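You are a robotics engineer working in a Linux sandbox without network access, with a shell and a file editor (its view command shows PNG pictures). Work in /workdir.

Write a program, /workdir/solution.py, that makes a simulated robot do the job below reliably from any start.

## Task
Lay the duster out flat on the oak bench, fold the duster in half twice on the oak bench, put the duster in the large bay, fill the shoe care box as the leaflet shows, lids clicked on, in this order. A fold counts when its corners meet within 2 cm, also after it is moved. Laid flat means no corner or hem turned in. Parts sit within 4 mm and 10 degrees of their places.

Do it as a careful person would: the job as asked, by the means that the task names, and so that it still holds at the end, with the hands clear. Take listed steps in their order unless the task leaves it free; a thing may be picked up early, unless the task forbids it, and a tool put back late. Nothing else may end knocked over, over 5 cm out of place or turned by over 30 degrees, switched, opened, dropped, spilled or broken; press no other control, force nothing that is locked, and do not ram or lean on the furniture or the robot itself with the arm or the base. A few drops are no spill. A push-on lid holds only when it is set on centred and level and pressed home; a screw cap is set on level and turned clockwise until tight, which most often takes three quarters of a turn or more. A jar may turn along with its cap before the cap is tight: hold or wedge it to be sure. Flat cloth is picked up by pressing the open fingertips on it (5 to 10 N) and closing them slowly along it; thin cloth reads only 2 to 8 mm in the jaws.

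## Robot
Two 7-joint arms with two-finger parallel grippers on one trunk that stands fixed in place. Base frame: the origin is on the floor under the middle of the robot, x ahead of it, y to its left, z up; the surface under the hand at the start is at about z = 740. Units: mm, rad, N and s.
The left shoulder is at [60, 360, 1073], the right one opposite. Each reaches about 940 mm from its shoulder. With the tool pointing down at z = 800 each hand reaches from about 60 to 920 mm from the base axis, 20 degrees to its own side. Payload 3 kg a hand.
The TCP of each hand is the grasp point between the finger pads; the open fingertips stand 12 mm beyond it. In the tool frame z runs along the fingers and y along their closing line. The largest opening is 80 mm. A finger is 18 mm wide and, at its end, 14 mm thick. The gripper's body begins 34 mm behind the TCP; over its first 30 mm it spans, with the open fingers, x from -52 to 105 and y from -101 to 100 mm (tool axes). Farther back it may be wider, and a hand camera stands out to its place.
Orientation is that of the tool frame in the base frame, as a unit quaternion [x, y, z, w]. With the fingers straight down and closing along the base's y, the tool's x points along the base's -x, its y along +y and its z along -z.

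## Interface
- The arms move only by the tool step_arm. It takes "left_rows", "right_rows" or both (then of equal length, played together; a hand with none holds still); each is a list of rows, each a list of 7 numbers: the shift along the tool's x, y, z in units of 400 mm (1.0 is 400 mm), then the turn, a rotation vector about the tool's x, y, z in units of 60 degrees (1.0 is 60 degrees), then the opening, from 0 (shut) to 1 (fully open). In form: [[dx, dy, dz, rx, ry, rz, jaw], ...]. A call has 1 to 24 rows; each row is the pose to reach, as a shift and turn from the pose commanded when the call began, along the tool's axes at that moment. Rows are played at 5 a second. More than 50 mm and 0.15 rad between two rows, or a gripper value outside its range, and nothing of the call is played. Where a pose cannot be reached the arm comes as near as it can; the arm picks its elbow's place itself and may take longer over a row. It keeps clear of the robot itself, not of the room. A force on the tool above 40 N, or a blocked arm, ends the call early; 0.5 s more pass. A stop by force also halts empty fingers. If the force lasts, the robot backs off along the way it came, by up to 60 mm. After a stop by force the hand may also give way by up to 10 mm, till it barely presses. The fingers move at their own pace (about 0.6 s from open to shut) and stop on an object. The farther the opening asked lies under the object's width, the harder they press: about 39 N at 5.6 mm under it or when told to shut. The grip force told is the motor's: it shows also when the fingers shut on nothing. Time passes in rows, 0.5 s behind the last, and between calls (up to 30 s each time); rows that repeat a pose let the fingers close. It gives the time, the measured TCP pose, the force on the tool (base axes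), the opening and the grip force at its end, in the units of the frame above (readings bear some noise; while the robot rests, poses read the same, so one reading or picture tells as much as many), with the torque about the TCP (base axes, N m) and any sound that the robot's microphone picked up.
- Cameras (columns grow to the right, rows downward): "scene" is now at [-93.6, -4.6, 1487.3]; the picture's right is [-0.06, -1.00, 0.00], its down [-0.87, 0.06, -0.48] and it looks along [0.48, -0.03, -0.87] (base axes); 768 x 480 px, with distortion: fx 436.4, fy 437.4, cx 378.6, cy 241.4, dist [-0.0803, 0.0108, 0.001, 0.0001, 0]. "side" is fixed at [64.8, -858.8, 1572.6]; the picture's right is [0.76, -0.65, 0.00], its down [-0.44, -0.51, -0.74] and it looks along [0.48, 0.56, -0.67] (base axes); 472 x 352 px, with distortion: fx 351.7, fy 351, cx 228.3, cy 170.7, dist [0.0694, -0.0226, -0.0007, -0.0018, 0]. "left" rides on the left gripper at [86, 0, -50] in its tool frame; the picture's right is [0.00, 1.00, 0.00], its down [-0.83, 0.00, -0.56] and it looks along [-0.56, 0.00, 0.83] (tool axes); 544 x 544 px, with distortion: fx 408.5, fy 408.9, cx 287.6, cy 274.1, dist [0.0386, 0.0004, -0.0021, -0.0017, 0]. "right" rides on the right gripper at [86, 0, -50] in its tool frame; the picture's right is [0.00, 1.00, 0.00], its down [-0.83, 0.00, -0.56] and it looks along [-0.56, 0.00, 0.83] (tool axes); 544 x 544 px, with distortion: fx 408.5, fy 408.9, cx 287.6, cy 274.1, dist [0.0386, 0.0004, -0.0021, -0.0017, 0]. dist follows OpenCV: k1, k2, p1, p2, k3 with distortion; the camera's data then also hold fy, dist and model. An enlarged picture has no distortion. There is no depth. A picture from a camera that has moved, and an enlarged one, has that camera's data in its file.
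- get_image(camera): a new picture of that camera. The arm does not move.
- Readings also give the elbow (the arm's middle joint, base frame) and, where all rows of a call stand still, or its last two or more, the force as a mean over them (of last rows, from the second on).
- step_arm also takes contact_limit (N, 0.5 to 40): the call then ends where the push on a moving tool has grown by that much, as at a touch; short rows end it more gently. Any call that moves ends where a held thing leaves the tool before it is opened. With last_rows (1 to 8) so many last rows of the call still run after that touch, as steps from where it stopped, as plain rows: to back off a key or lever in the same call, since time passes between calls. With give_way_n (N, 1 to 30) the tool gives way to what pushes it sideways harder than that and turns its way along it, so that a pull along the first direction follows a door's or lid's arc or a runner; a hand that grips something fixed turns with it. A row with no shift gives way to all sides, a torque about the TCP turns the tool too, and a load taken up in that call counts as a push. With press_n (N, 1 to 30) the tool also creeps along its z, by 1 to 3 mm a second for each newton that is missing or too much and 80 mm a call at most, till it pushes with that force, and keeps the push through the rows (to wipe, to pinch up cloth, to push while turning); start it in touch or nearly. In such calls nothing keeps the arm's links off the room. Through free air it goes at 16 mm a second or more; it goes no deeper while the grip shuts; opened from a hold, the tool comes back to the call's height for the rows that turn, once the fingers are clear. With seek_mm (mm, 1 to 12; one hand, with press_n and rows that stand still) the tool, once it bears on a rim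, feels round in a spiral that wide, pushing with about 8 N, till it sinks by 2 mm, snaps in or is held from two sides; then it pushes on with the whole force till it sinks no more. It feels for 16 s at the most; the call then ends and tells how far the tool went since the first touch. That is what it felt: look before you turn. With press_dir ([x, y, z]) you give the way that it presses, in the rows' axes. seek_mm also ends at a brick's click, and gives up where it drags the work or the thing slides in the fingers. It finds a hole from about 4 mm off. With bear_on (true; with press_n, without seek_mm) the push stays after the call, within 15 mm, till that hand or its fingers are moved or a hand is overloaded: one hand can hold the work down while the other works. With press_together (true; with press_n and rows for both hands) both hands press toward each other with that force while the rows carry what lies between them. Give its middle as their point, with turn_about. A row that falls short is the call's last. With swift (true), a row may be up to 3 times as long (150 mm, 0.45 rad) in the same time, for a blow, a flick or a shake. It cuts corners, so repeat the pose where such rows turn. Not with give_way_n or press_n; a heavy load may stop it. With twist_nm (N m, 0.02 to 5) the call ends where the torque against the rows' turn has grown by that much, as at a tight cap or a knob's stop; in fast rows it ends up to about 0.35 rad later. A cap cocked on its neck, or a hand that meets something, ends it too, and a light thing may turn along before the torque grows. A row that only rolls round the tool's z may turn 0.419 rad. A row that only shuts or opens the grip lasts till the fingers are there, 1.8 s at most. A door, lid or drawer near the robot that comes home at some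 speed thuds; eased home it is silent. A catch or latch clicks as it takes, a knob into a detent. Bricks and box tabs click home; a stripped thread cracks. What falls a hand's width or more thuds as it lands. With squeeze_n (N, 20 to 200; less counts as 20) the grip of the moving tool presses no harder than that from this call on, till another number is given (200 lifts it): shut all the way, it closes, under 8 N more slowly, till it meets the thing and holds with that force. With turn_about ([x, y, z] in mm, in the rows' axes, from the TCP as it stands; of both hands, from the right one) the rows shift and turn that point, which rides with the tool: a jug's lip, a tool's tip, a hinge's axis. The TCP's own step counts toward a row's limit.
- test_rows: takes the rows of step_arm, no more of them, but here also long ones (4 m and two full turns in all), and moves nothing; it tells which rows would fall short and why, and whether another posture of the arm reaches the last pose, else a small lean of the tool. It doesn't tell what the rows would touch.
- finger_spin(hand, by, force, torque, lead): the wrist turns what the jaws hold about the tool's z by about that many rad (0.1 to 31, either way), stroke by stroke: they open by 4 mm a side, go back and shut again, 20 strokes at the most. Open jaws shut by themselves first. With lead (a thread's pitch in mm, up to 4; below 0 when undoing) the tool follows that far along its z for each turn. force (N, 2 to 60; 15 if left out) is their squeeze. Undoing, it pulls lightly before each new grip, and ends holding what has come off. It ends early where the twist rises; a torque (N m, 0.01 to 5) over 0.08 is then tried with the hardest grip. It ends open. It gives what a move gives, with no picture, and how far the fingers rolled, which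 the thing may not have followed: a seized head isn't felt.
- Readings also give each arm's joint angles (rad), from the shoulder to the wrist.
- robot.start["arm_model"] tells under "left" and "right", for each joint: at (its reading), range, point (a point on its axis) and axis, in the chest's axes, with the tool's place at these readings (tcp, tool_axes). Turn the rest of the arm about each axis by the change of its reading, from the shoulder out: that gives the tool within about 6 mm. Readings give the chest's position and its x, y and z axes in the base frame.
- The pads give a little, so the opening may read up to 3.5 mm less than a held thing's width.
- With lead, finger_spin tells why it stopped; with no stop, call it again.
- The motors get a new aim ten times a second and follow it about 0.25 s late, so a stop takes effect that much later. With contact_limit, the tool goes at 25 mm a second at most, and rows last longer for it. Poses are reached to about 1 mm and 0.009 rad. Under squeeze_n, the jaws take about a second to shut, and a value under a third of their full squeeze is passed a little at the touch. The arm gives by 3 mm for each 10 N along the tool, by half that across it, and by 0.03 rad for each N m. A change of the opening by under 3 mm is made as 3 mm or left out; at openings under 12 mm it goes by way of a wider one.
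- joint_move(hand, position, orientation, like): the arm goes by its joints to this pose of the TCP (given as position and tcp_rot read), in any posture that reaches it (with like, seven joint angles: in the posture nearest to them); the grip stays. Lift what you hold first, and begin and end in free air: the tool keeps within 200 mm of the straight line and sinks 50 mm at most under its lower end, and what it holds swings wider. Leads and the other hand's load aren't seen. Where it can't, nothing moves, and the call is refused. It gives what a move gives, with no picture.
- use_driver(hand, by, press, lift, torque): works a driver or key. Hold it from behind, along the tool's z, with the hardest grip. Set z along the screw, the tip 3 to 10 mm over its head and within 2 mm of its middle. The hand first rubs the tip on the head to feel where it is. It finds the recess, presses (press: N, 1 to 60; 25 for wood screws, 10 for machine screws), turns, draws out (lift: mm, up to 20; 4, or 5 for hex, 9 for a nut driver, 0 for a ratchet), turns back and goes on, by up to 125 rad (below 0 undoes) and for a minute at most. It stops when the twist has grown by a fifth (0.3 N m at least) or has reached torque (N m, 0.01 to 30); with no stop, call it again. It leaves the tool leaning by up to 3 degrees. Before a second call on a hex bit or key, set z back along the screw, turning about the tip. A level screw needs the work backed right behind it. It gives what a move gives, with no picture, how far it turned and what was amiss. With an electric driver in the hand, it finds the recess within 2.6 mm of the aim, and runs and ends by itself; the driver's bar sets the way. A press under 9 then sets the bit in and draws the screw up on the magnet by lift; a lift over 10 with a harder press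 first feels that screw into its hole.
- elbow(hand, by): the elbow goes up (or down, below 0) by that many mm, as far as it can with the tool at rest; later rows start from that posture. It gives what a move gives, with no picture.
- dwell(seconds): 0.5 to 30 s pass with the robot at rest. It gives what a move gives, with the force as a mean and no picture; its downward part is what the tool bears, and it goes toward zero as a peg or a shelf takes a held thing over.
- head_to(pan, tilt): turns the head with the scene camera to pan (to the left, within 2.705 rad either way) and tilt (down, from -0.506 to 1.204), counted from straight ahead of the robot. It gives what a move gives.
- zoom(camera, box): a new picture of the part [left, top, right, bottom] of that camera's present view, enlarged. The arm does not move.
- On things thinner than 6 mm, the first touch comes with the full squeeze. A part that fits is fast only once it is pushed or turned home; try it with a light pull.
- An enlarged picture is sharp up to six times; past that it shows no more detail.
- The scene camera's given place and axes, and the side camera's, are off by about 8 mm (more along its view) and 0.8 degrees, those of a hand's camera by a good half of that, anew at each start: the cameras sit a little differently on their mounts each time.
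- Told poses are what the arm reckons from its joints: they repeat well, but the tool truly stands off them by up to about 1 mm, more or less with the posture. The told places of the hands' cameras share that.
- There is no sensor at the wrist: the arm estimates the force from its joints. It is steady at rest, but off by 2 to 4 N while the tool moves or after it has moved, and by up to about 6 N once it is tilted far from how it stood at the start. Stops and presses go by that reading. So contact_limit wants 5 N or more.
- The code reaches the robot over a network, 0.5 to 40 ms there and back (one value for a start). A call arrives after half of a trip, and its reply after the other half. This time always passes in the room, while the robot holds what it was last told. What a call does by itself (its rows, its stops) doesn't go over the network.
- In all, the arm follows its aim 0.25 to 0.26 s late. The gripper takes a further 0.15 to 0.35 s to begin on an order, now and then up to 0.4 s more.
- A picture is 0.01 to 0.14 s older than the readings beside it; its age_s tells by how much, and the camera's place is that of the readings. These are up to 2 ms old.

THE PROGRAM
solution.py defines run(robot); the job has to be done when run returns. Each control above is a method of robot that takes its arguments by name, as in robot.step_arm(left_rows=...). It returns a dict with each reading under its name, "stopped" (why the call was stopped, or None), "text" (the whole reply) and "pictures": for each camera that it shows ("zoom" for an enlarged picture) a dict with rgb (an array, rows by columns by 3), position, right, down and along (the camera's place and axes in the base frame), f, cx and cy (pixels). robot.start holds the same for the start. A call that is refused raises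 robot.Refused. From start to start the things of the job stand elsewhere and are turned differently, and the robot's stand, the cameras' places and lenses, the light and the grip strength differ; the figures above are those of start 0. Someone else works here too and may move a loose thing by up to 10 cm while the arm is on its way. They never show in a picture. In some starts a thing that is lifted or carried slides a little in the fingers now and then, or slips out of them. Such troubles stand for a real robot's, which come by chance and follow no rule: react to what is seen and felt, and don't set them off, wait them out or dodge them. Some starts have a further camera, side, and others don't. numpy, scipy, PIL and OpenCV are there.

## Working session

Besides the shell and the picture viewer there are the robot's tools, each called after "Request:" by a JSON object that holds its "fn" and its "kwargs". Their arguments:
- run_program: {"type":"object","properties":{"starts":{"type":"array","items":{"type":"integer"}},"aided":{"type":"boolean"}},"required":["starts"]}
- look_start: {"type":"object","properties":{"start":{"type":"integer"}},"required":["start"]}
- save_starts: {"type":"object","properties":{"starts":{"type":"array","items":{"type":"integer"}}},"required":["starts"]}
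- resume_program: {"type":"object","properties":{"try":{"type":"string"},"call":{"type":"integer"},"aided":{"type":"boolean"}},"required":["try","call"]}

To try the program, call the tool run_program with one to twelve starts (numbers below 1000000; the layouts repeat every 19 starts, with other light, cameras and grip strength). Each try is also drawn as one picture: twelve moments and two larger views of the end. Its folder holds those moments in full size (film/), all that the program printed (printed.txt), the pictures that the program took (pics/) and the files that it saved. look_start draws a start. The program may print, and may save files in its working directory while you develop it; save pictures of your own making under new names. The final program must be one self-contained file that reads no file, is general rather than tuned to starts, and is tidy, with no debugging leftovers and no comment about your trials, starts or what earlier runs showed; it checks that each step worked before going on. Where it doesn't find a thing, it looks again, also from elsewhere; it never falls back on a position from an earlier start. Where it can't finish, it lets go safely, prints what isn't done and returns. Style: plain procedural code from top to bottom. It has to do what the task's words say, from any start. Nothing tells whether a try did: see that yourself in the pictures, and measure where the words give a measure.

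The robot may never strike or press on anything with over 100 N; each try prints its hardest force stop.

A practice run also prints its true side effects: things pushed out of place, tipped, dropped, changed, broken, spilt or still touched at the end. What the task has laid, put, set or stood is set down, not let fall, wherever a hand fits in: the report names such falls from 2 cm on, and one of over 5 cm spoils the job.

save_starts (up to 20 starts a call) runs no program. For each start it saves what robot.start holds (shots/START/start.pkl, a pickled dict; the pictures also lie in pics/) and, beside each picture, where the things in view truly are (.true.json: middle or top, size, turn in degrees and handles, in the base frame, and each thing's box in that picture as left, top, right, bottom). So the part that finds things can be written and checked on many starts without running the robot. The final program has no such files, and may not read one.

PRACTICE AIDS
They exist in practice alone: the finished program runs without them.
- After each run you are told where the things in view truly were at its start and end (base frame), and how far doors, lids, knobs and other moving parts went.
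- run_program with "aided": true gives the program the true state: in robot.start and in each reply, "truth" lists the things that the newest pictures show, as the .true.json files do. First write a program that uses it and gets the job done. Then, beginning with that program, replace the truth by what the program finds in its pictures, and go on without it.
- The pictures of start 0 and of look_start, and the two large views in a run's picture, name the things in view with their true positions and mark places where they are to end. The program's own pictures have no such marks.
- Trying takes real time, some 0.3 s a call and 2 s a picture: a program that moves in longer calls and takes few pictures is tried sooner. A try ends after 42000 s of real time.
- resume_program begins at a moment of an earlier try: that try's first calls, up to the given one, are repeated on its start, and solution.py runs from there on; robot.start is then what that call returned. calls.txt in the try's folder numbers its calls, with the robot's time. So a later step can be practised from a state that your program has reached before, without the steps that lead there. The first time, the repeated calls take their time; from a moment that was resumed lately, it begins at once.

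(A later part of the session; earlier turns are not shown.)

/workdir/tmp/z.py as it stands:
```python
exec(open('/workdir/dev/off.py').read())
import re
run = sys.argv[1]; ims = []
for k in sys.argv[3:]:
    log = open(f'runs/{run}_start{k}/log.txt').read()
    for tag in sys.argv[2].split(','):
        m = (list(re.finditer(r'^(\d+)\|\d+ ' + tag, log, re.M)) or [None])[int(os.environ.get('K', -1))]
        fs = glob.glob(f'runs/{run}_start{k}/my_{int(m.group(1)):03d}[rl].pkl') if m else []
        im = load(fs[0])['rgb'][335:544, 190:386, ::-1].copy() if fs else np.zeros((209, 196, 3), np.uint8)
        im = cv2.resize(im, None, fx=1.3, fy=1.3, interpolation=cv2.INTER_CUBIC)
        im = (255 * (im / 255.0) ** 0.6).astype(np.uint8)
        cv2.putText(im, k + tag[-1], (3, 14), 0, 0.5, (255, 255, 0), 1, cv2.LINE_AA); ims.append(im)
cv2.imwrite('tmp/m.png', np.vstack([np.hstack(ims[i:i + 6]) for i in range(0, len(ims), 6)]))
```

```bash
cd /workdir; cat > dev/ml.sh <<'E'
#!/bin/bash
# usage: ml.sh run [grep -v]: fold log
for d in $(ls -d /workdir/runs/$1_start* | sort -V); do echo -n "== ${d##*start} "; grep -E "PRINT|Error|TEXT stopped" $d/log.txt | cut -d' ' -f2- | cut -c1-75 | tr '\n' ';'; echo
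sed -n '/ span /,/=====/p' $d/log.txt | grep -vE "TEXT|place|box|untwisted|END|slide from|spine|PRINT|span|corner tip|^[0-9|]* \[[0-9.,]*\]$|${2:-zzz}" | cut -d' ' -f2- | sed -E 's/pinched \[\[(right|left),\[[^]]*,([0-9.]*)\],([0-9.]*)\]\]/P z\2 o\3/; s/pinched .*\],([0-9.]*)\],.*\],([0-9.]*)\]\]/P \1 \2/; s/(bay .*) z7.*/\1/; s/SPREAD /S/; s/ z74. \[\[/ (/; s/^(OPEN [0-9.]*) .*/\1/; s/^(closed|hang|landed)[0-9]? \[2\[.*//; s/^(FOLD1 L.*R\[[^]]*\]).*/\1/; s/true-est/e/' | grep . | cut -c1-110 | uniq | awk '{printf "%s%s", $0, (length($0) > 40 ? "\n  " : "; ")} END {print ""}'; done
E
dev/ml.sh 062 closed2; python3 tmp/z.py 062 closed0,closed1,hang 365 370 363 367 364 368 373 376
```

```text
== 361 PRINT Stopped the duster does not lie flat;
OPEN 0.99; P z753.6 o2.5; P z753.8 o1.9; OPEN 0.98; P z753.8 o1.9; P z754.1 o2.5; OPEN 0.9; 
== 362 
OPEN 1.0; M None 8 e 2.0; P 4.4 3.7; FOLD1 L[10,2,2] R[2,-2,1]; FOLD1 L[-1,10,2] R[2,2,1]; M single 0 e -0.57; closed1 [T[114,-55,3],3[114,-64,1],2[-124,-63,11],B[-120,-62,11]]
  P z763.1 o3.7; hang [T[11,-54,48],3[2,-60,46],2[-2,-52,19],B[-13,-49,34]]
  landed2 [T[106,-58,8],3[105,-64,6],2[127,-56,1],B[109,-57,1]]
  S25/25[[0,7,2],[5,8,-5],[24,7,-5]] (168,131,172,132],15,176]
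  S26/25[[1,6,3],[6,8,-5],[24,8,-5]] (156,137,169,132],13,99]
  P z759.1 o0.00; P z758.2 o0.00; P z756.2 o3.1; bay S45/45[[-15,-1,-1],[15,5,-6],[29,6,-6]]
  
== 363 
OPEN 0.99; M None 8 e 1.3; P 3.8 2.5; FOLD1 L[11,1,3] R[-12,-3,9]; FOLD1 L[-1,11,2] R[3,-11,8]; M twice 0 e -3.4; closed0 [T[133,-12,3],3[137,-18,1],2[-138,-14,4],B[-131,-34,12]]
  closed1 [T[110,-18,3],3[123,-14,1],2[-119,-7,5],B[-106,-34,9]]
  P 5.0 4.5; hang [T[22,-28,56],3[24,-23,36],2[11,6,37],B[9,-36,60]]
  landed2 [T[100,-34,2],3[118,-25,1],2[115,5,1],B[89,-39,1]]
  S52/52[[-18,-8,1],[-29,-14,0],[-3,31,0]] (168,171,177,140],21,181]
  S51/51[[-17,-10,1],[-27,-16,0],[-3,29,0]] (148,167,163,149],15,85]
  P z760.3 o1.9; bay S53/53[[-22,-11,1],[-26,-25,-1],[-2,22,-1]]
  
== 364   TEXT stopped in row 2 (right hand): the held thing left the tool; the com;
OPEN 0.99; M None 8 e 2.7; P 4.6 3.5; FOLD1 L[15,3,2] R[-4,2,8]; FOLD1 L[-2,15,2] R[-2,-3,7]; M lead 0 e -0.54; closed0 [T[144,8,3],3[143,-9,1],2[-145,-10,8],B[-143,-13,14]]
  closed1 [T[118,-3,4],3[118,-18,1],2[-117,-25,8],B[-106,-33,13]]
  P 4.1 5.1; hang [T[23,-2,48],3[18,-19,43],2[6,-13,40],B[-3,-26,54]]
  landed2 [T[113,1,7],3[115,-14,3],2[113,-5,1],B[89,-21,1]]
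  S32/32[[0,16,4],[-25,-4,-2],[-1,10,-2]] (161,138,168,151],13,178]
  S32/31[[1,14,4],[-25,-4,-2],[-1,10,-2]] (146,164,157,164],17,75]
  P z759.3 o1.9;   miss right [4.8,0.33,11.0] 0.02;   miss right [-4.6,-0.64,-10.5] 0.00; bay S34/34[[-22,9,3],[-29,-6,-3],[2,8,-3]]
  
== 365 
OPEN 1.0; M None 8 e 1.1; P 4.0 2.6; FOLD1 L[-4,-6,1] R[-9,-8,6]; FOLD1 L[6,-3,1] R[7,-10,6]; M left 0 e 0.80; closed0 [T[132,7,2],3[138,12,1],2[-135,11,3],B[-145,3,8]]
  closed1 [T[97,-20,2],3[110,-16,1],2[-108,-14,1],B[-109,-30,9]]
  P 3.6 5.9; hang [T[25,-27,69],3[31,-14,49],2[23,-8,43],B[13,-29,42]]
  landed2 [T[95,-28,3],3[111,-12,6],2[110,-6,2],B[102,-36,1]]
  S31/31[[-15,-16,-3],[-9,-24,-5],[-1,6,-4]] (155,161,159,149],8,179]
  S30/30[[-14,-16,-3],[-8,-24,-5],[-1,5,-4]] (149,158,156,153],10,84]
  P z760.2 o0.00; P z761.3 o3.0; bay S29/29[[-8,-15,-3],[-2,-24,-5],[1,5,-4]]
  
== 366 PRINT Stopped the duster does not lie folded in four;
OPEN 0.99; M None 8 e 1.1; P 3.5 3.8; FOLD1 L[-11,-8,0] R[-1,-11,5]; FOLD1 L[9,-12,0] R[10,-1,5]; M single 0 e 0.18; closed1 [T[108,-72,1],3[124,-58,1],2[-116,-65,9],B[-124,-67,13]]
  P z761.7 o3.5; hang [T[19,-49,42],3[32,-33,8],2[8,-48,40],B[-2,-42,34]]
  landed2 [T[112,-70,3],3[146,-48,1],2[105,-67,3],B[105,-72,1]]
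  S48/48[[-34,-22,2],[-41,-24,0],[-41,-19,2]] (162,136,201,143],23,180]
  S48/48[[-34,-22,2],[-41,-24,0],[-41,-19,2]] (160,136,198,139],24,180]
  
== 367 
OPEN 0.99; M None 8 e -0.04; P 3.0 3.0; FOLD1 L[-2,-11,0] R[-1,-20,3]; FOLD1 L[12,-5,0] R[20,0,3]; M twice 0 e 0.13; closed0 [T[124,-12,2],3[137,-6,2],2[-126,-14,2],B[-142,-19,6]]
  closed1 [T[99,-14,2],3[114,-6,2],2[-105,-11,1],B[-115,-21,6]]
  P 5.4 4.3; hang [T[19,-14,72],3[20,-8,52],2[16,-1,56],B[7,-16,53]]
  landed2 [T[92,-15,1],3[109,-6,3],2[99,8,3],B[101,-11,1]]
  S23/23[[-17,-9,-2],[-11,-6,-2],[-11,13,0]] (160,155,162,144],12,169]
  S22/22[[-16,-8,-1],[-12,-5,-2],[-11,14,0]] (152,164,152,152],16,70]
  P z759.0 o3.0; bay S27/27[[-16,-9,-4],[2,-7,-4],[1,12,-2]]
  
== 368 
OPEN 0.99; M None 8 e 1.8; P 3.8 4.0; FOLD1 L[2,-7,2] R[-1,-9,4]; FOLD1 L[7,2,2] R[9,-1,4]; M lead 0 e -0.14; closed0 [T[137,-2,3],3[144,-3,1],2[-142,-10,7],B[-152,-10,11]]
  closed1 [T[104,-14,3],3[111,-16,1],2[-109,-23,7],B[-115,-29,13]]
  P 5.2 6.6; hang [T[27,-21,68],3[30,-17,44],2[20,-15,43],B[15,-27,47]]
  landed2 [T[94,-24,5],3[116,-15,5],2[114,-11,2],B[104,-28,1]]
  S23/23[[-20,-9,0],[-12,-13,-4],[-2,5,-3]] (156,147,165,134],11,179]
  S24/24[[-20,-9,0],[-12,-14,-4],[-1,5,-4]] (147,157,168,132],13,64]
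  P z759.5 o0.00; P z757.7 o0.00; P z760.1 o3.8; bay S39/39[[-33,-10,-4],[2,-2,-7],[1,7,-4]]
  
== 370 
OPEN 1.0; M None 8 e 0.83; P 3.2 3.5; FOLD1 L[-24,-13,-2] R[0,-18,4]; FOLD1 L[13,-24,-2] R[18,0,3]; M left 0 e 1.1; closed0 [T[135,1,1],3[140,28,3],2[-130,10,7],B[-148,15,10]]
  closed1 [T[101,-27,1],3[120,-1,2],2[-98,-16,6],B[-112,-22,10]]
  P 3.5 4.5; hang [T[20,-22,66],3[32,-2,43],2[18,-3,42],B[8,-21,38]]
  landed2 [T[92,-33,2],3[114,-2,7],2[112,-1,2],B[108,-30,1]]
  S38/37[[-22,-30,-6],[-6,-27,-7],[-2,1,-6]] (157,163,153,147],6,179]
  S36/35[[-21,-29,-6],[-5,-27,-7],[-3,1,-6]] (149,169,154,149],8,70]
  P z758.9 o0.00; P z757.5 o0.00; P z756.1 o1.9; bay S46/45[[-36,-27,-6],[-7,-29,-8],[-1,0,-6]]
  
== 372   TEXT stopped in row 6 (right hand): the force on the tool passed its limi;  TEXT stopped in row 1 (right hand): the force on the tool passed its limi;PRINT Stopped the duster's middle could not be picked up;
OPEN 1.0; M None 8 e 1.9; P 0.00 0.00; 
== 373   TEXT stopped in row 4 (right hand): the force on the tool passed its limi;  TEXT stopped in row 6 (right hand): the force on the tool passed its limi;PRINT Stopped the duster does not lie folded in four;
OPEN 0.99; M None 8 e 1.5; P 3.0 2.4; FOLD1 L[-1,8,1] R[-29,5,1]; FOLD1 L[-7,-1,1] R[-6,-29,1]; M twice 0 e 0.90; closed0 [T[134,-14,2],3[129,-11,1],2[-144,8,6],B[-132,-27,7]]
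  closed1 [T[110,-18,3],3[107,-14,1],2[-127,9,8],B[-108,-31,7]]
  P 5.4 4.3; hang [T[24,-4,59],3[23,-3,54],2[18,15,28],B[18,-33,59]]
  landed2 [T[104,-6,3],3[104,-4,2],2[124,18,1],B[87,-32,1]]
  S64/64[[1,-3,1],[-17,-30,-1],[20,22,-1]] (157,168,181,147],26,179]
  S64/64[[1,-3,1],[-17,-30,-1],[20,22,-1]] (155,165,178,147],26,180]
  
== 376   TEXT stopped in row 2 (left hand): the held thing left the tool; the comm;
OPEN 0.99; M None 8 e 0.53; P 3.4 3.9; FOLD1 L[-20,-15,-3] R[0,-19,4]; FOLD1 L[16,-21,-3] R[7,-11,6]; M lead 0 e -2.1; closed0 [T[132,-5,1],3[144,17,4],2[-141,-6,1],B[-149,-17,6]]
  closed1 [T[93,-24,1],3[114,0,2],2[-107,-20,1],B[-123,-30,5]]
  P 3.6 4.5; hang [T[-2,-27,57],3[-2,-9,38],2[-11,-5,39],B[-17,-9,24]]
  landed2 [T[98,-37,1],3[111,-12,7],2[109,-9,3],B[119,-12,1]]
  S33/33[[-12,-25,-7],[8,0,-7],[-2,4,-5]] (157,159,160,155],17,182]
  S36/36[[-16,-27,-7],[8,0,-7],[-2,3,-5]] (156,173,145,151],18,67]
  P z759.7 o1.8; bay S40/40[[-31,-24,-7],[5,-15,-7],[0,1,-4]]
  
```

View /workdir/tmp/m.png

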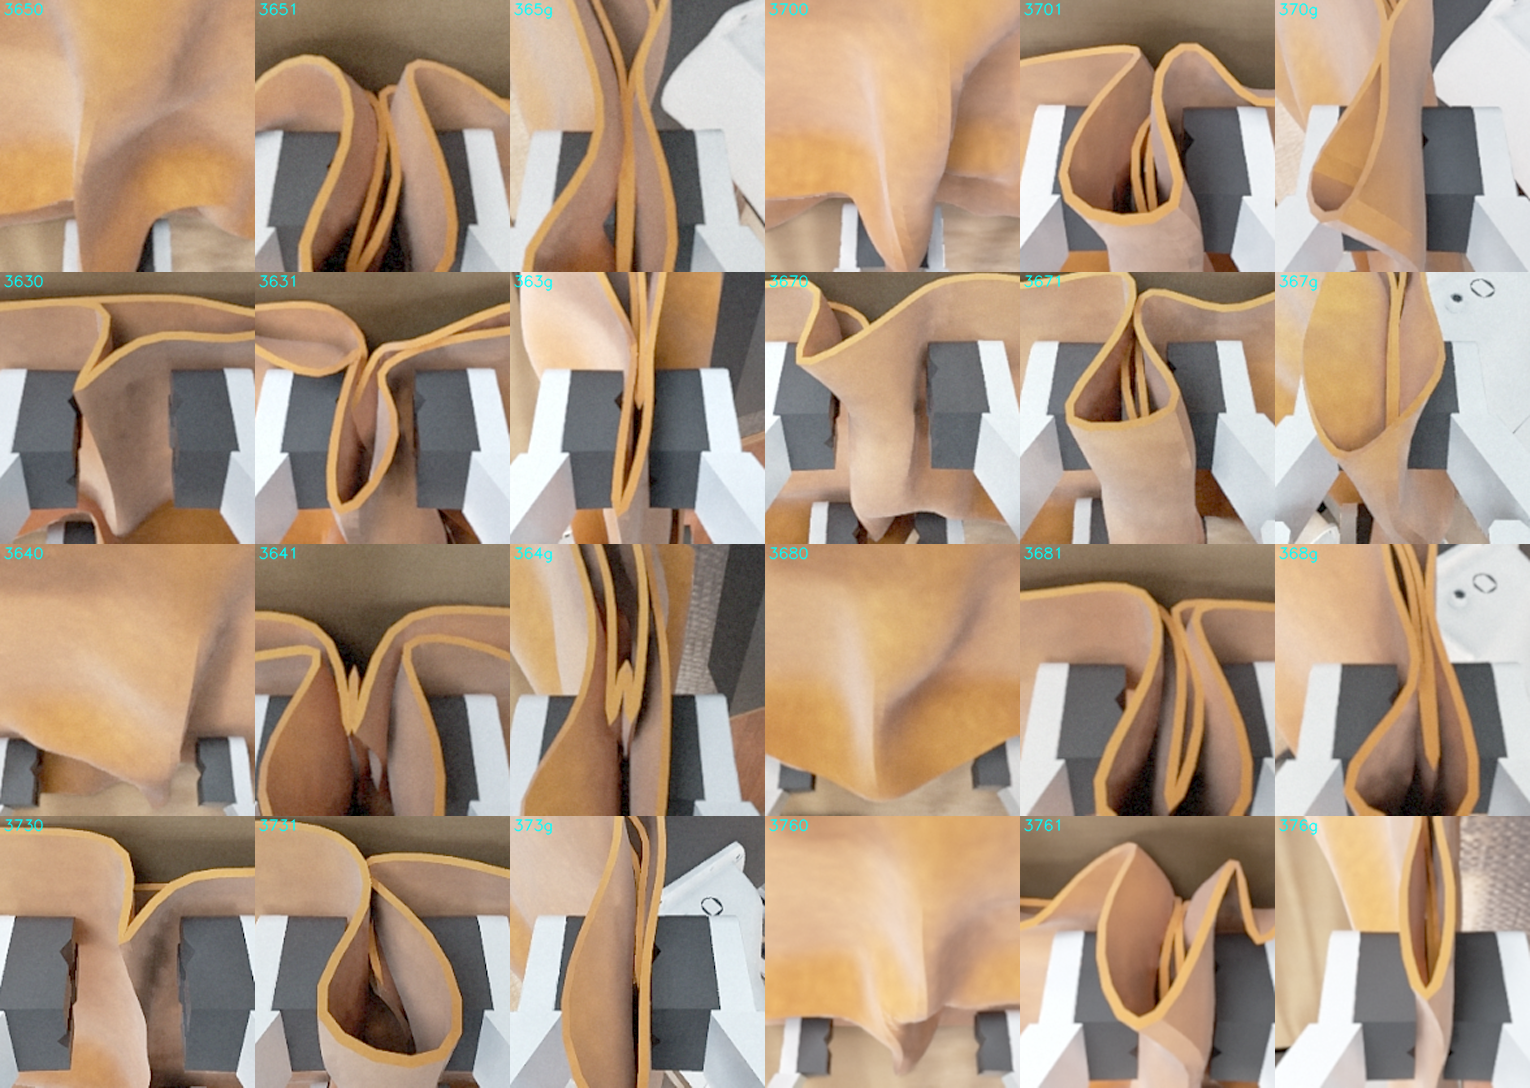

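```bash
cd /workdir; for s in 362 363 364 365 366 367 368 370 372 373 376; do echo -n "$s "; sed -n '/ M None/,/FOLD1/p' runs/062_start$s/log.txt | cut -d' ' -f2- | sed -E 's/pinched //; s/true-est//; s/left|right//g; s/\[74.,7..\].*//' | cut -c1-80 | tr '\n' ' '; grep -m1 OPEN runs/062_start$s/log.txt | cut -d' ' -f4-; done; K=0 python3 tmp/z.py 062 closed1,hang 362 363 364 365 366 367 368 370 373 376 376 376
```

```text
362 M None 8  2.0 closed1 [2[-110,-16,1],B[114,-24,6]] [[,[521.7,18.6,761.6],4.4],[,[530.2,-236.8,762.8],3.7]] hang [2[-9,-15,48],B[-1,-17,52]] [4.1,3.7] FOLD1 L[10,2,2] R[2,-2,1] [[675,37,744],[382,35,741],[382,-260,747],[674,-249,741]] [[296,296,291,295],7,1]
363 M None 8  1.3 closed1 [2[-113,-14,1],B[114,-28,8]] [[,[520.0,166.9,762.4],3.8],[,[533.2,-87.1,763.3],2.5]] hang [2[6,-18,47],B[14,-26,48]] [3.8,2.5] FOLD1 L[11,1,3] R[-12,-3,9] [[670,188,743],[380,179,741],[386,-116,748],[677,-94,741]] [[298,295,293,296],6,2]
364 M None 8  2.7 closed1 [2[-116,-12,1],B[111,-26,7]] [[,[519.9,117.3,763.4],4.6],[,[530.1,-137.8,762.2],3.5]] hang [2[-10,-9,48],B[19,-16,49]] [4.6,3.5] FOLD1 L[15,3,2] R[-4,2,8] [[673,137,744],[381,132,741],[382,-163,748],[675,-148,741]] [[297,297,293,297],7,1]
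365 M None 8  1.1 closed1 [2[-108,-16,1],B[115,-26,6]] [[,[472.1,144.6,763.2],4.0],[,[481.2,-110.4,763.0],2.6]] hang [2[-4,-19,60],B[1,-29,59]] [4.0,2.6] FOLD1 L[-4,-6,1] R[-9,-8,6] [[624,164,743],[333,159,741],[333,-135,748],[624,-122,741]] [[298,296,292,296],6,1]
366 M None 8  1.1 closed1 [2[-111,-16,1],B[114,-26,8]] [[,[473.4,162.7,764.4],3.5],[,[481.9,-92.8,762.0],3.8]] hang [2[7,-14,44],B[10,-26,45]] [3.5,3.8] FOLD1 L[-11,-8,0] R[-1,-11,5] [[624,181,743],[333,178,741],[333,-116,748],[625,-106,741]] [[298,298,289,295],6,1]
367 M None 8  -0.04 closed1 [2[-106,-17,1],B[115,-26,6]] [[,[434.5,163.0,764.5],3.0],[,[441.9,-87.9,763.4],3.0]] hang [2[16,-12,51],B[19,-27,55]] [3.0,3.0] FOLD1 L[-2,-11,0] R[-1,-20,3] [[587,185,741],[293,180,741],[294,-113,747],[580,-102,741]] [[293,293,293,292],5,1]
368 M None 8  1.8 closed1 [2[-110,-15,1],B[114,-26,6]] [[,[418.3,132.1,764.1],3.8],[,[429.5,-124.1,764.2],4.0]] hang [2[14,-16,49],B[23,-25,53]] [3.8,4.0] FOLD1 L[2,-7,2] R[-1,-9,4] [[570,153,746],[279,145,741],[282,-149,748],[572,-135,741]] [[298,297,292,297],7,1]
370 M None 8  0.83 closed1 [2[-107,-20,1],B[116,-23,6]] [[,[486.4,169.5,763.5],3.2],[,[487.1,-83.2,761.7],3.5]] hang [2[11,-16,48],B[22,-34,50]] [3.2,3.5] FOLD1 L[-24,-13,-2] R[0,-18,4] [[639,184,741],[345,188,741],[338,-105,747],[628,-103,741]] [[298,296,295,292],6,-1]
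372 M None 8  1.9   TEXT stopped in row 6 ( hand): the force on the tool passed its limit at 40 N    TEXT stopped in row 1 ( hand): the force on the tool passed its limit at 40 N  closed1 [2[-143,-12,1],B[149,-25,8]] [[,[422.4,73.4,765.7],0.00],[,[431.4,-184.0,765.6],0.00]] PRINT Stopped the duster's middle could not be picked up END real 755.5 [[574,91,743],[282,86,741],[282,-208,748],[574,-195,741]] [[296,297,292,297],6,1]
373 M None 8  1.5   TEXT stopped in row 6 ( hand): the force on the tool passed its limit at 40 N  closed1 [2[-107,-15,1],B[121,-24,8]] [[,[428.6,2.1,763.6],3.0],[,[440.4,-249.9,764.2],2.4]] hang [2[1,-16,50],B[7,-12,25]] [3.0,2.4] untwisted  [-0.07,-0.27,0.03,2.3,0.01,1.1,-0.05] FOLD1 L[-1,8,1] R[-29,5,1] [[578,24,741],[288,19,741],[292,-275,749],[582,-258,741]] [[297,294,290,295],7,2]
376 M None 8  0.53   TEXT stopped in row 2 ( hand): the held thing  the tool; the commanded pose is closed1 [2[-112,-11,1],B[117,-31,8]] [[,[552.7,159.5,765.1],3.4],[,[569.6,-91.9,764.8],3.9]] hang [2[2,-18,48],B[15,-38,47]] [3.4,3.9] FOLD1 L[-20,-15,-3] R[0,-19,4] [[700,185,743],[411,171,741],[421,-123,748],[709,-100,741]] [[297,295,292,297],12,3]
```

View /workdir/tmp/m.png

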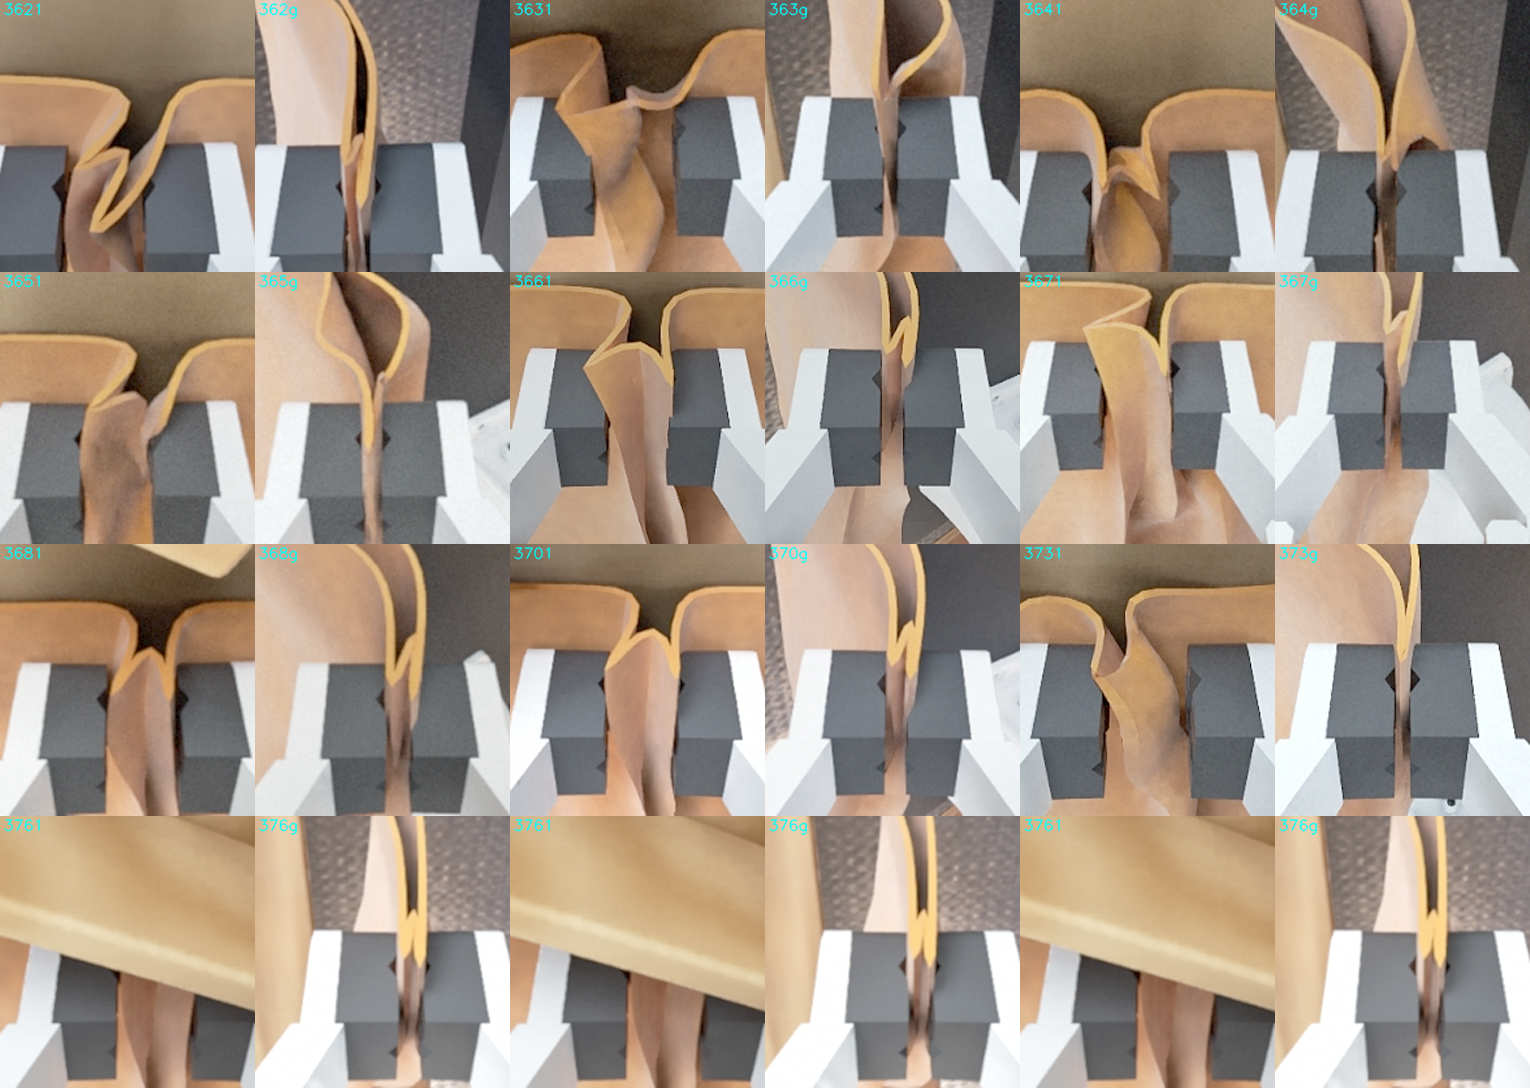

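```bash
cd /workdir; for r in 055 056 058; do for d in runs/${r}_start*; do echo -n "${d##*start} "; grep FOLD1 $d/log.txt | tail -1 | cut -d' ' -f3-4 | sed -E 's/\[74.,7..\].*//' | tr '\n' ' '; sed -n '/ M /,/SPREAD/p' $d/log.txt | grep -E " M |closed|pinched|hang|SPREAD" | cut -d' ' -f2- | sed -E 's/pinched .*\],([0-9.]*)\],.*\],([0-9.]*)\]\]/P \1 \2/; s/true-est/e/; s/closed/c/; s/ z74.*//; s/SPREAD /S/; s/([0-9]),-?[0-9]+\](,|\])/\1]\2/g' | tr '\n' ' '; echo; done; done | cut -c1-290
```

```text
247 L[-4,-7,11] R[3,3,0] M 0 7 e 0.52 c2 [T[118,-12],3[118,-7],2[-122,-22],B[-118,-17]] P 4.5 4.6 hang [T[15,-14],3[4,7],2[-13,-15],B[-28,-10]] S40/40[[-9,-17],[-28,-28],[-1,-14]] 
248 L[-1,-5,12] R[-2,7,0] M 1 7 e 3.1 c2 [T[113,-21],3[113,-15],2[-112,-27],B[-111,-22]] P 4.6 3.8 hang [T[15,-24],3[1,-14],2[-12,-22],B[-26,-14]] S14/14[[0,-4],[-14,-4],[-3,2]] 
249 L[-4,-6,11] R[1,0,1] M 2 7 e 1.7 c2 [T[116,-17],3[115,-17],2[-114,-21],B[-116,-15]] P 6.5 5.9 hang [T[4,-18],3[0,-15],2[-4,-19],B[-22,-9]] S10/9[[0,0],[-9,-1],[-5,-2]] 
250 L[6,-7,12] R[5,-4,5] M 0 9 e 2.3 c2 [T[115,-21],3[111,-23],2[-114,-23],B[-101,-18]] P 7.7 6.6 hang [T[17,-20],3[5,-14],2[3,-26],B[-18,-20]] S28/28[[1,-3],[-26,-11],[-2,-6]] 
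251 L[4,-3,13] R[5,1,1] M 1 9 e -0.53 c2 [T[117,-21],3[114,-19],2[-120,-22],B[-113,-19]] P 3.6 3.4 hang [T[18,-17],3[-8,-1],2[-10,-3],B[-30,-4]] S38/38[[5,-4],[-29,12],[7,7]] 
252 L[-4,-7,11] R[0,3,0] M 2 9 e 2.3 c2 [T[117,-20],3[116,-18],2[-113,-24],B[-114,-18]] P 5.3 4.3 hang [T[12,-20],3[4,-14],2[-8,-19],B[-22,-9]] S17/17[[1,-2],[-16,-2],[-8,-4]] 
253 
254 L[-2,-6,13] R[1,3,1] M 1 7 e -0.99 c2 [T[99,-31],3[114,-17],2[-122,-21],B[-118,-17]] P 4.3 5.2 hang [T[10,-23],3[6,-4],2[-6,-4],B[-26,-8]] S34/34[[7,-34],[4,-31],[8,-16]] 
256 
258 L[2,-7,12] R[2,1,3] M 0 9 e 1.2 c2 [T[115,-18],3[113,-17],2[-109,-30],B[-93,-26]] P 5.1 3.1 hang [T[14,-17],3[1,-13],2[-6,-22],B[-22,-16]] S23/23[[1,-3],[-22,-8],[-3,-1]] 
259 L[2,-2,13] R[3,6,0] M 1 9 e 2.7 c2 [T[118,-19],3[116,-13],2[-117,-23],B[-112,-22]] P 4.6 4.1 hang [T[13,-21],3[1,-14],2[-8,-10],B[-26,-8]] S17/17[[1,-5],[-11,3],[4,12]] 
262 L[4,-2,13] R[7,-1,4] M 2 9 e -0.50 c2 [T[115,-24],3[108,-25],2[-109,-28],B[-101,-26]] P 4.8 4.8 hang [T[16,-21],3[0,-16],2[-3,-21],B[-21,-18]] S29/28[[1,-2],[-25,-12],[-3,-2]] 
266 L[-9,-10,12] R[-3,8,0] M 24 30 e 3.8 c1 [T[117,-16],3[120,-8],2[-113,-30],B[-119,-20]] c2 [T[119,-9],3[123,0],2[-112,-27],B[-115,-18]] P 4.1 3.7 hang [T[23,-11],3[8,1],2[2,-20],B[-21,-7]] S33/33[[-6,-9],[-29,-16],[-27,-18]] 
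267 L[3,-14,19] R[5,7,2] M 13 18 e 3.9 c1 [T[117,-19],3[110,-13],2[-110,-27],B[-105,-15]] c2 [T[115,-20],3[111,-13],2[-109,-28],B[-103,-16]] P 6.3 4.5 hang [T[18,-22],3[0,-11],2[-5,-21],B[-23,-7]] S40/40[[1,-8],[-38,-3],[-7,-8]] 
268 L[-3,-10,12] R[-4,7,0] M 13 28 e 1.8 c1 [T[115,-21],3[116,-15],2[-109,-24],B[-108,-16]] c2 [T[116,-22],3[117,-16],2[-112,-24],B[-111,-16]] P 5.0 5.0 hang [T[14,-24],3[5,-15],2[-3,-23],B[-18,-15]] S30/30[[-2,-5],[-29,7],[-4,-3]] 
269 L[-8,-8,12] R[-2,7,0] M 24 30 e 2.9 c1 [T[119,-18],3[125,-9],2[-113,-23],B[-117,-16]] c2 [T[116,-20],3[114,-15],2[-114,-23],B[-118,-16]] P 3.7 4.0 hang [T[13,-25],3[2,-9],2[-3,-22],B[-22,-15]] S31/31[[-5,-7],[-31,2],[-8,-11]] 
270 L[-6,-8,12] R[-2,6,0] M 13 18 e 2.6 c1 [T[115,-18],3[120,-10],2[-108,-23],B[-112,-16]] c2 [T[114,-20],3[118,-11],2[-108,-25],B[-110,-17]] P 4.3 3.9 hang [T[19,-16],3[1,-3],2[-8,-16],B[-30,-4]] S41/41[[-8,-11],[-41,2],[-15,-11]] 
271 L[-7,-12,11] R[-2,4,0] M 13 28 e 2.9 c1 [T[116,-19],3[120,-13],2[-110,-25],B[-112,-15]] c2 [T[116,-20],3[118,-15],2[-113,-23],B[-116,-14]] P 4.7 4.0 hang [T[17,-25],3[2,-12],2[-4,-20],B[-19,-12]] S29/29[[-4,-6],[-28,6],[-5,-6]] 
272 L[-10,-7,12] R[-9,19,0] M 24 30 e -0.51 c1 [T[111,-25],3[119,-4],2[-116,-24],B[-124,-17]] c2 [T[111,-23],3[117,-4],2[-115,-17],B[-120,-12]] P 4.1 3.0 hang [T[16,-24],3[6,-3],2[-4,-5],B[-24,-3]] S33/33[[-6,-16],[-27,9],[-9,-2]] 
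273 L[-6,-12,9] R[-4,4,4] M 13 18 e -0.79 c1 [T[108,-20],3[113,-15],2[-111,-24],B[-116,-12]] c2 [T[100,-25],3[112,-17],2[-111,-23],B[-116,-12]] P 4.4 4.0 hang [T[17,-28],3[-6,-14],2[-15,-19],B[-27,-11]] S16/16[[-11,-12],[-10,-3],[-6,-6]] 
275 L[-3,-6,12] R[-2,7,0] M 13 28 e 3.0 c1 [T[117,-17],3[124,-5],2[-125,-18],B[-119,-15]] c2 [T[118,-17],3[128,-5],2[-125,-16],B[-120,-14]] P 3.0 4.8 hang [T[11,-14],3[-1,5],2[-7,-6],B[-25,-7]] S40/40[[-16,-14],[-40,-4],[-5,-10]] 
277 L[-4,-4,12] R[-2,9,4] M 24 30 e 1.1 c1 [T[116,-18],3[117,-9],2[-116,-21],B[-118,-17]] c2 [T[115,-16],3[116,-7],2[-116,-19],B[-119,-15]] P 5.1 3.3 hang [T[17,-16],3[3,-6],2[-1,-15],B[-17,-9]] S12/12[[-3,-8],[-10,-7],[-4,-5]] 
278 L[-10,-10,11] R[-4,9,2] M 13 18 e 1.6 c1 [T[110,-18],3[118,-6],2[-110,-27],B[-116,-19]] c2 [T[104,-22],3[115,-8],2[-112,-26],B[-118,-16]] P 5.9 4.7 hang [T[10,-26],3[-5,-11],2[-16,-23],B[-28,-14]] S15/15[[-9,-12],[-12,-8],[-8,-10]] 
281 L[-2,-7,12] R[2,4,0] M 13 28 e 2.3 c1 [T[113,-23],3[111,-18],2[-112,-23],B[-112,-16]] c2 [T[116,-17],3[114,-13],2[-116,-26],B[-116,-19]] P 4.8 4.4 hang [T[13,-20],3[2,-10],2[-15,-23],B[-25,-11]] S16/16[[0,-6],[-15,-5],[-3,-8]] 
285 L[5,4,13] R[-1,-6,0] M 0 e -0.63 c2 [T[112,-21],3[110,-13],2[-115,-22],B[-119,-17]] P 3.1 3.8 hang [T[35,-18],3[25,-5],2[14,-21],B[-1,-15]] S21/21[[-6,-11],[-9,-18],[-10,-17]] 
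286 L[7,8,11] R[2,-8,0] M 20 e -1.9 c2 [T[115,-19],3[114,-14],2[-113,-25],B[-117,-17]] P 3.9 3.9 hang [T[23,-24],3[3,-11],2[-2,-20],B[-15,-14]] S15/15[[-9,-12],[-8,-10],[-3,-8]] 
287 L[9,9,12] R[3,-8,0] M 0 e -1.9 c2 [T[116,-20],3[112,-14],2[-114,-23],B[-118,-15]] P 3.3 4.0 hang [T[24,-24],3[5,-12],2[-5,-29],B[-21,-15]] S21/21[[-2,-8],[-12,-13],[-14,-16]] 
288 L[5,10,12] R[2,-2,0] M 20 e -0.46 c2 [T[114,-21],3[116,-19],2[-113,-24],B[-116,-15]] P 3.9 3.9 hang [T[24,-29],3[15,-6],2[6,-14],B[-8,-5]] S25/25[[-20,-15],[-8,-5],[-4,-6]] 
289 L[9,6,13] R[3,-8,0] M 0 e -0.91 c2 [T[115,-17],3[121,-4],2[-114,-22],B[-118,-16]] P 3.5 3.9 hang [T[36,-14],3[24,8],2[12,-24],B[-1,-14]] S40/40[[-11,-21],[-26,-30],[-19,-29]] 
290 L[3,2,-15] R[1,-10,-13][756,756] M 20 e 1.0 c2 [T[-118,-18],3[-115,-7],2[117,-16],B[115,-13]] P 3.5 3.5 hang [T[9,-16],3[-1,-6],2[38,-18],B[19,-6]] S21/9[[3,-1],[5,7],[7,4]] 
291 L[0,3,12] R[-5,-5,0] M 0 e -1.7 c2 [T[119,-15],3[115,-10],2[-118,-20],B[-116,-17]] P 3.6 4.8 hang [T[36,-22],3[24,-9],2[16,-20],B[1,-15]] S19/18[[-1,-6],[-13,-13],[-3,-9]] 
292 L[9,13,12] R[5,-5,2] M 20 e 0.22 c2 [T[113,-16],3[117,-11],2[-114,-21],B[-119,-9]] P 3.3 3.9 hang [T[32,-16],3[20,-4],2[8,-10],B[-6,0]] S17/16[[-6,-9],[-7,8],[-5,4]] 
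294 L[7,16,10] R[6,1,6] M 0 e 3.2 c2 [T[111,-18],3[116,-20],2[-114,-18],B[-116,-6]] P 3.1 4.0 hang [T[15,-18],3[5,-17],2[-2,-10],B[-20,5]] S28/28[[-9,-2],[-7,26],[-5,14]] 
296 L[8,11,11] R[7,-9,6] M 20 e 6.1 c2 [T[113,-29],3[114,-20],2[-115,-17],B[-118,-9]] P 4.0 3.5 hang [T[42,-31],3[24,-11],2[18,-19],B[5,-12]] S23/22[[-13,-18],[-11,-13],[-4,-9]] 
297 L[4,4,12] R[0,-8,0] M 0 e -2.6 c2 [T[118,-18],3[118,-11],2[-114,-22],B[-117,-18]] P 3.9 5.0 hang [T[25,-22],3[17,-9],2[8,-20],B[-4,-11]] 
300 L[8,11,12] R[6,-2,2] M 20 e 0.96 c2 [T[118,-17],3[126,-16],2[-113,-21],B[-116,-12]] P 3.1 4.4 hang [T[16,-24],3[6,-16],2[0,-15],B[-21,-3]] S23/23[[-14,-8],[-22,5],[-22,4]] 
```

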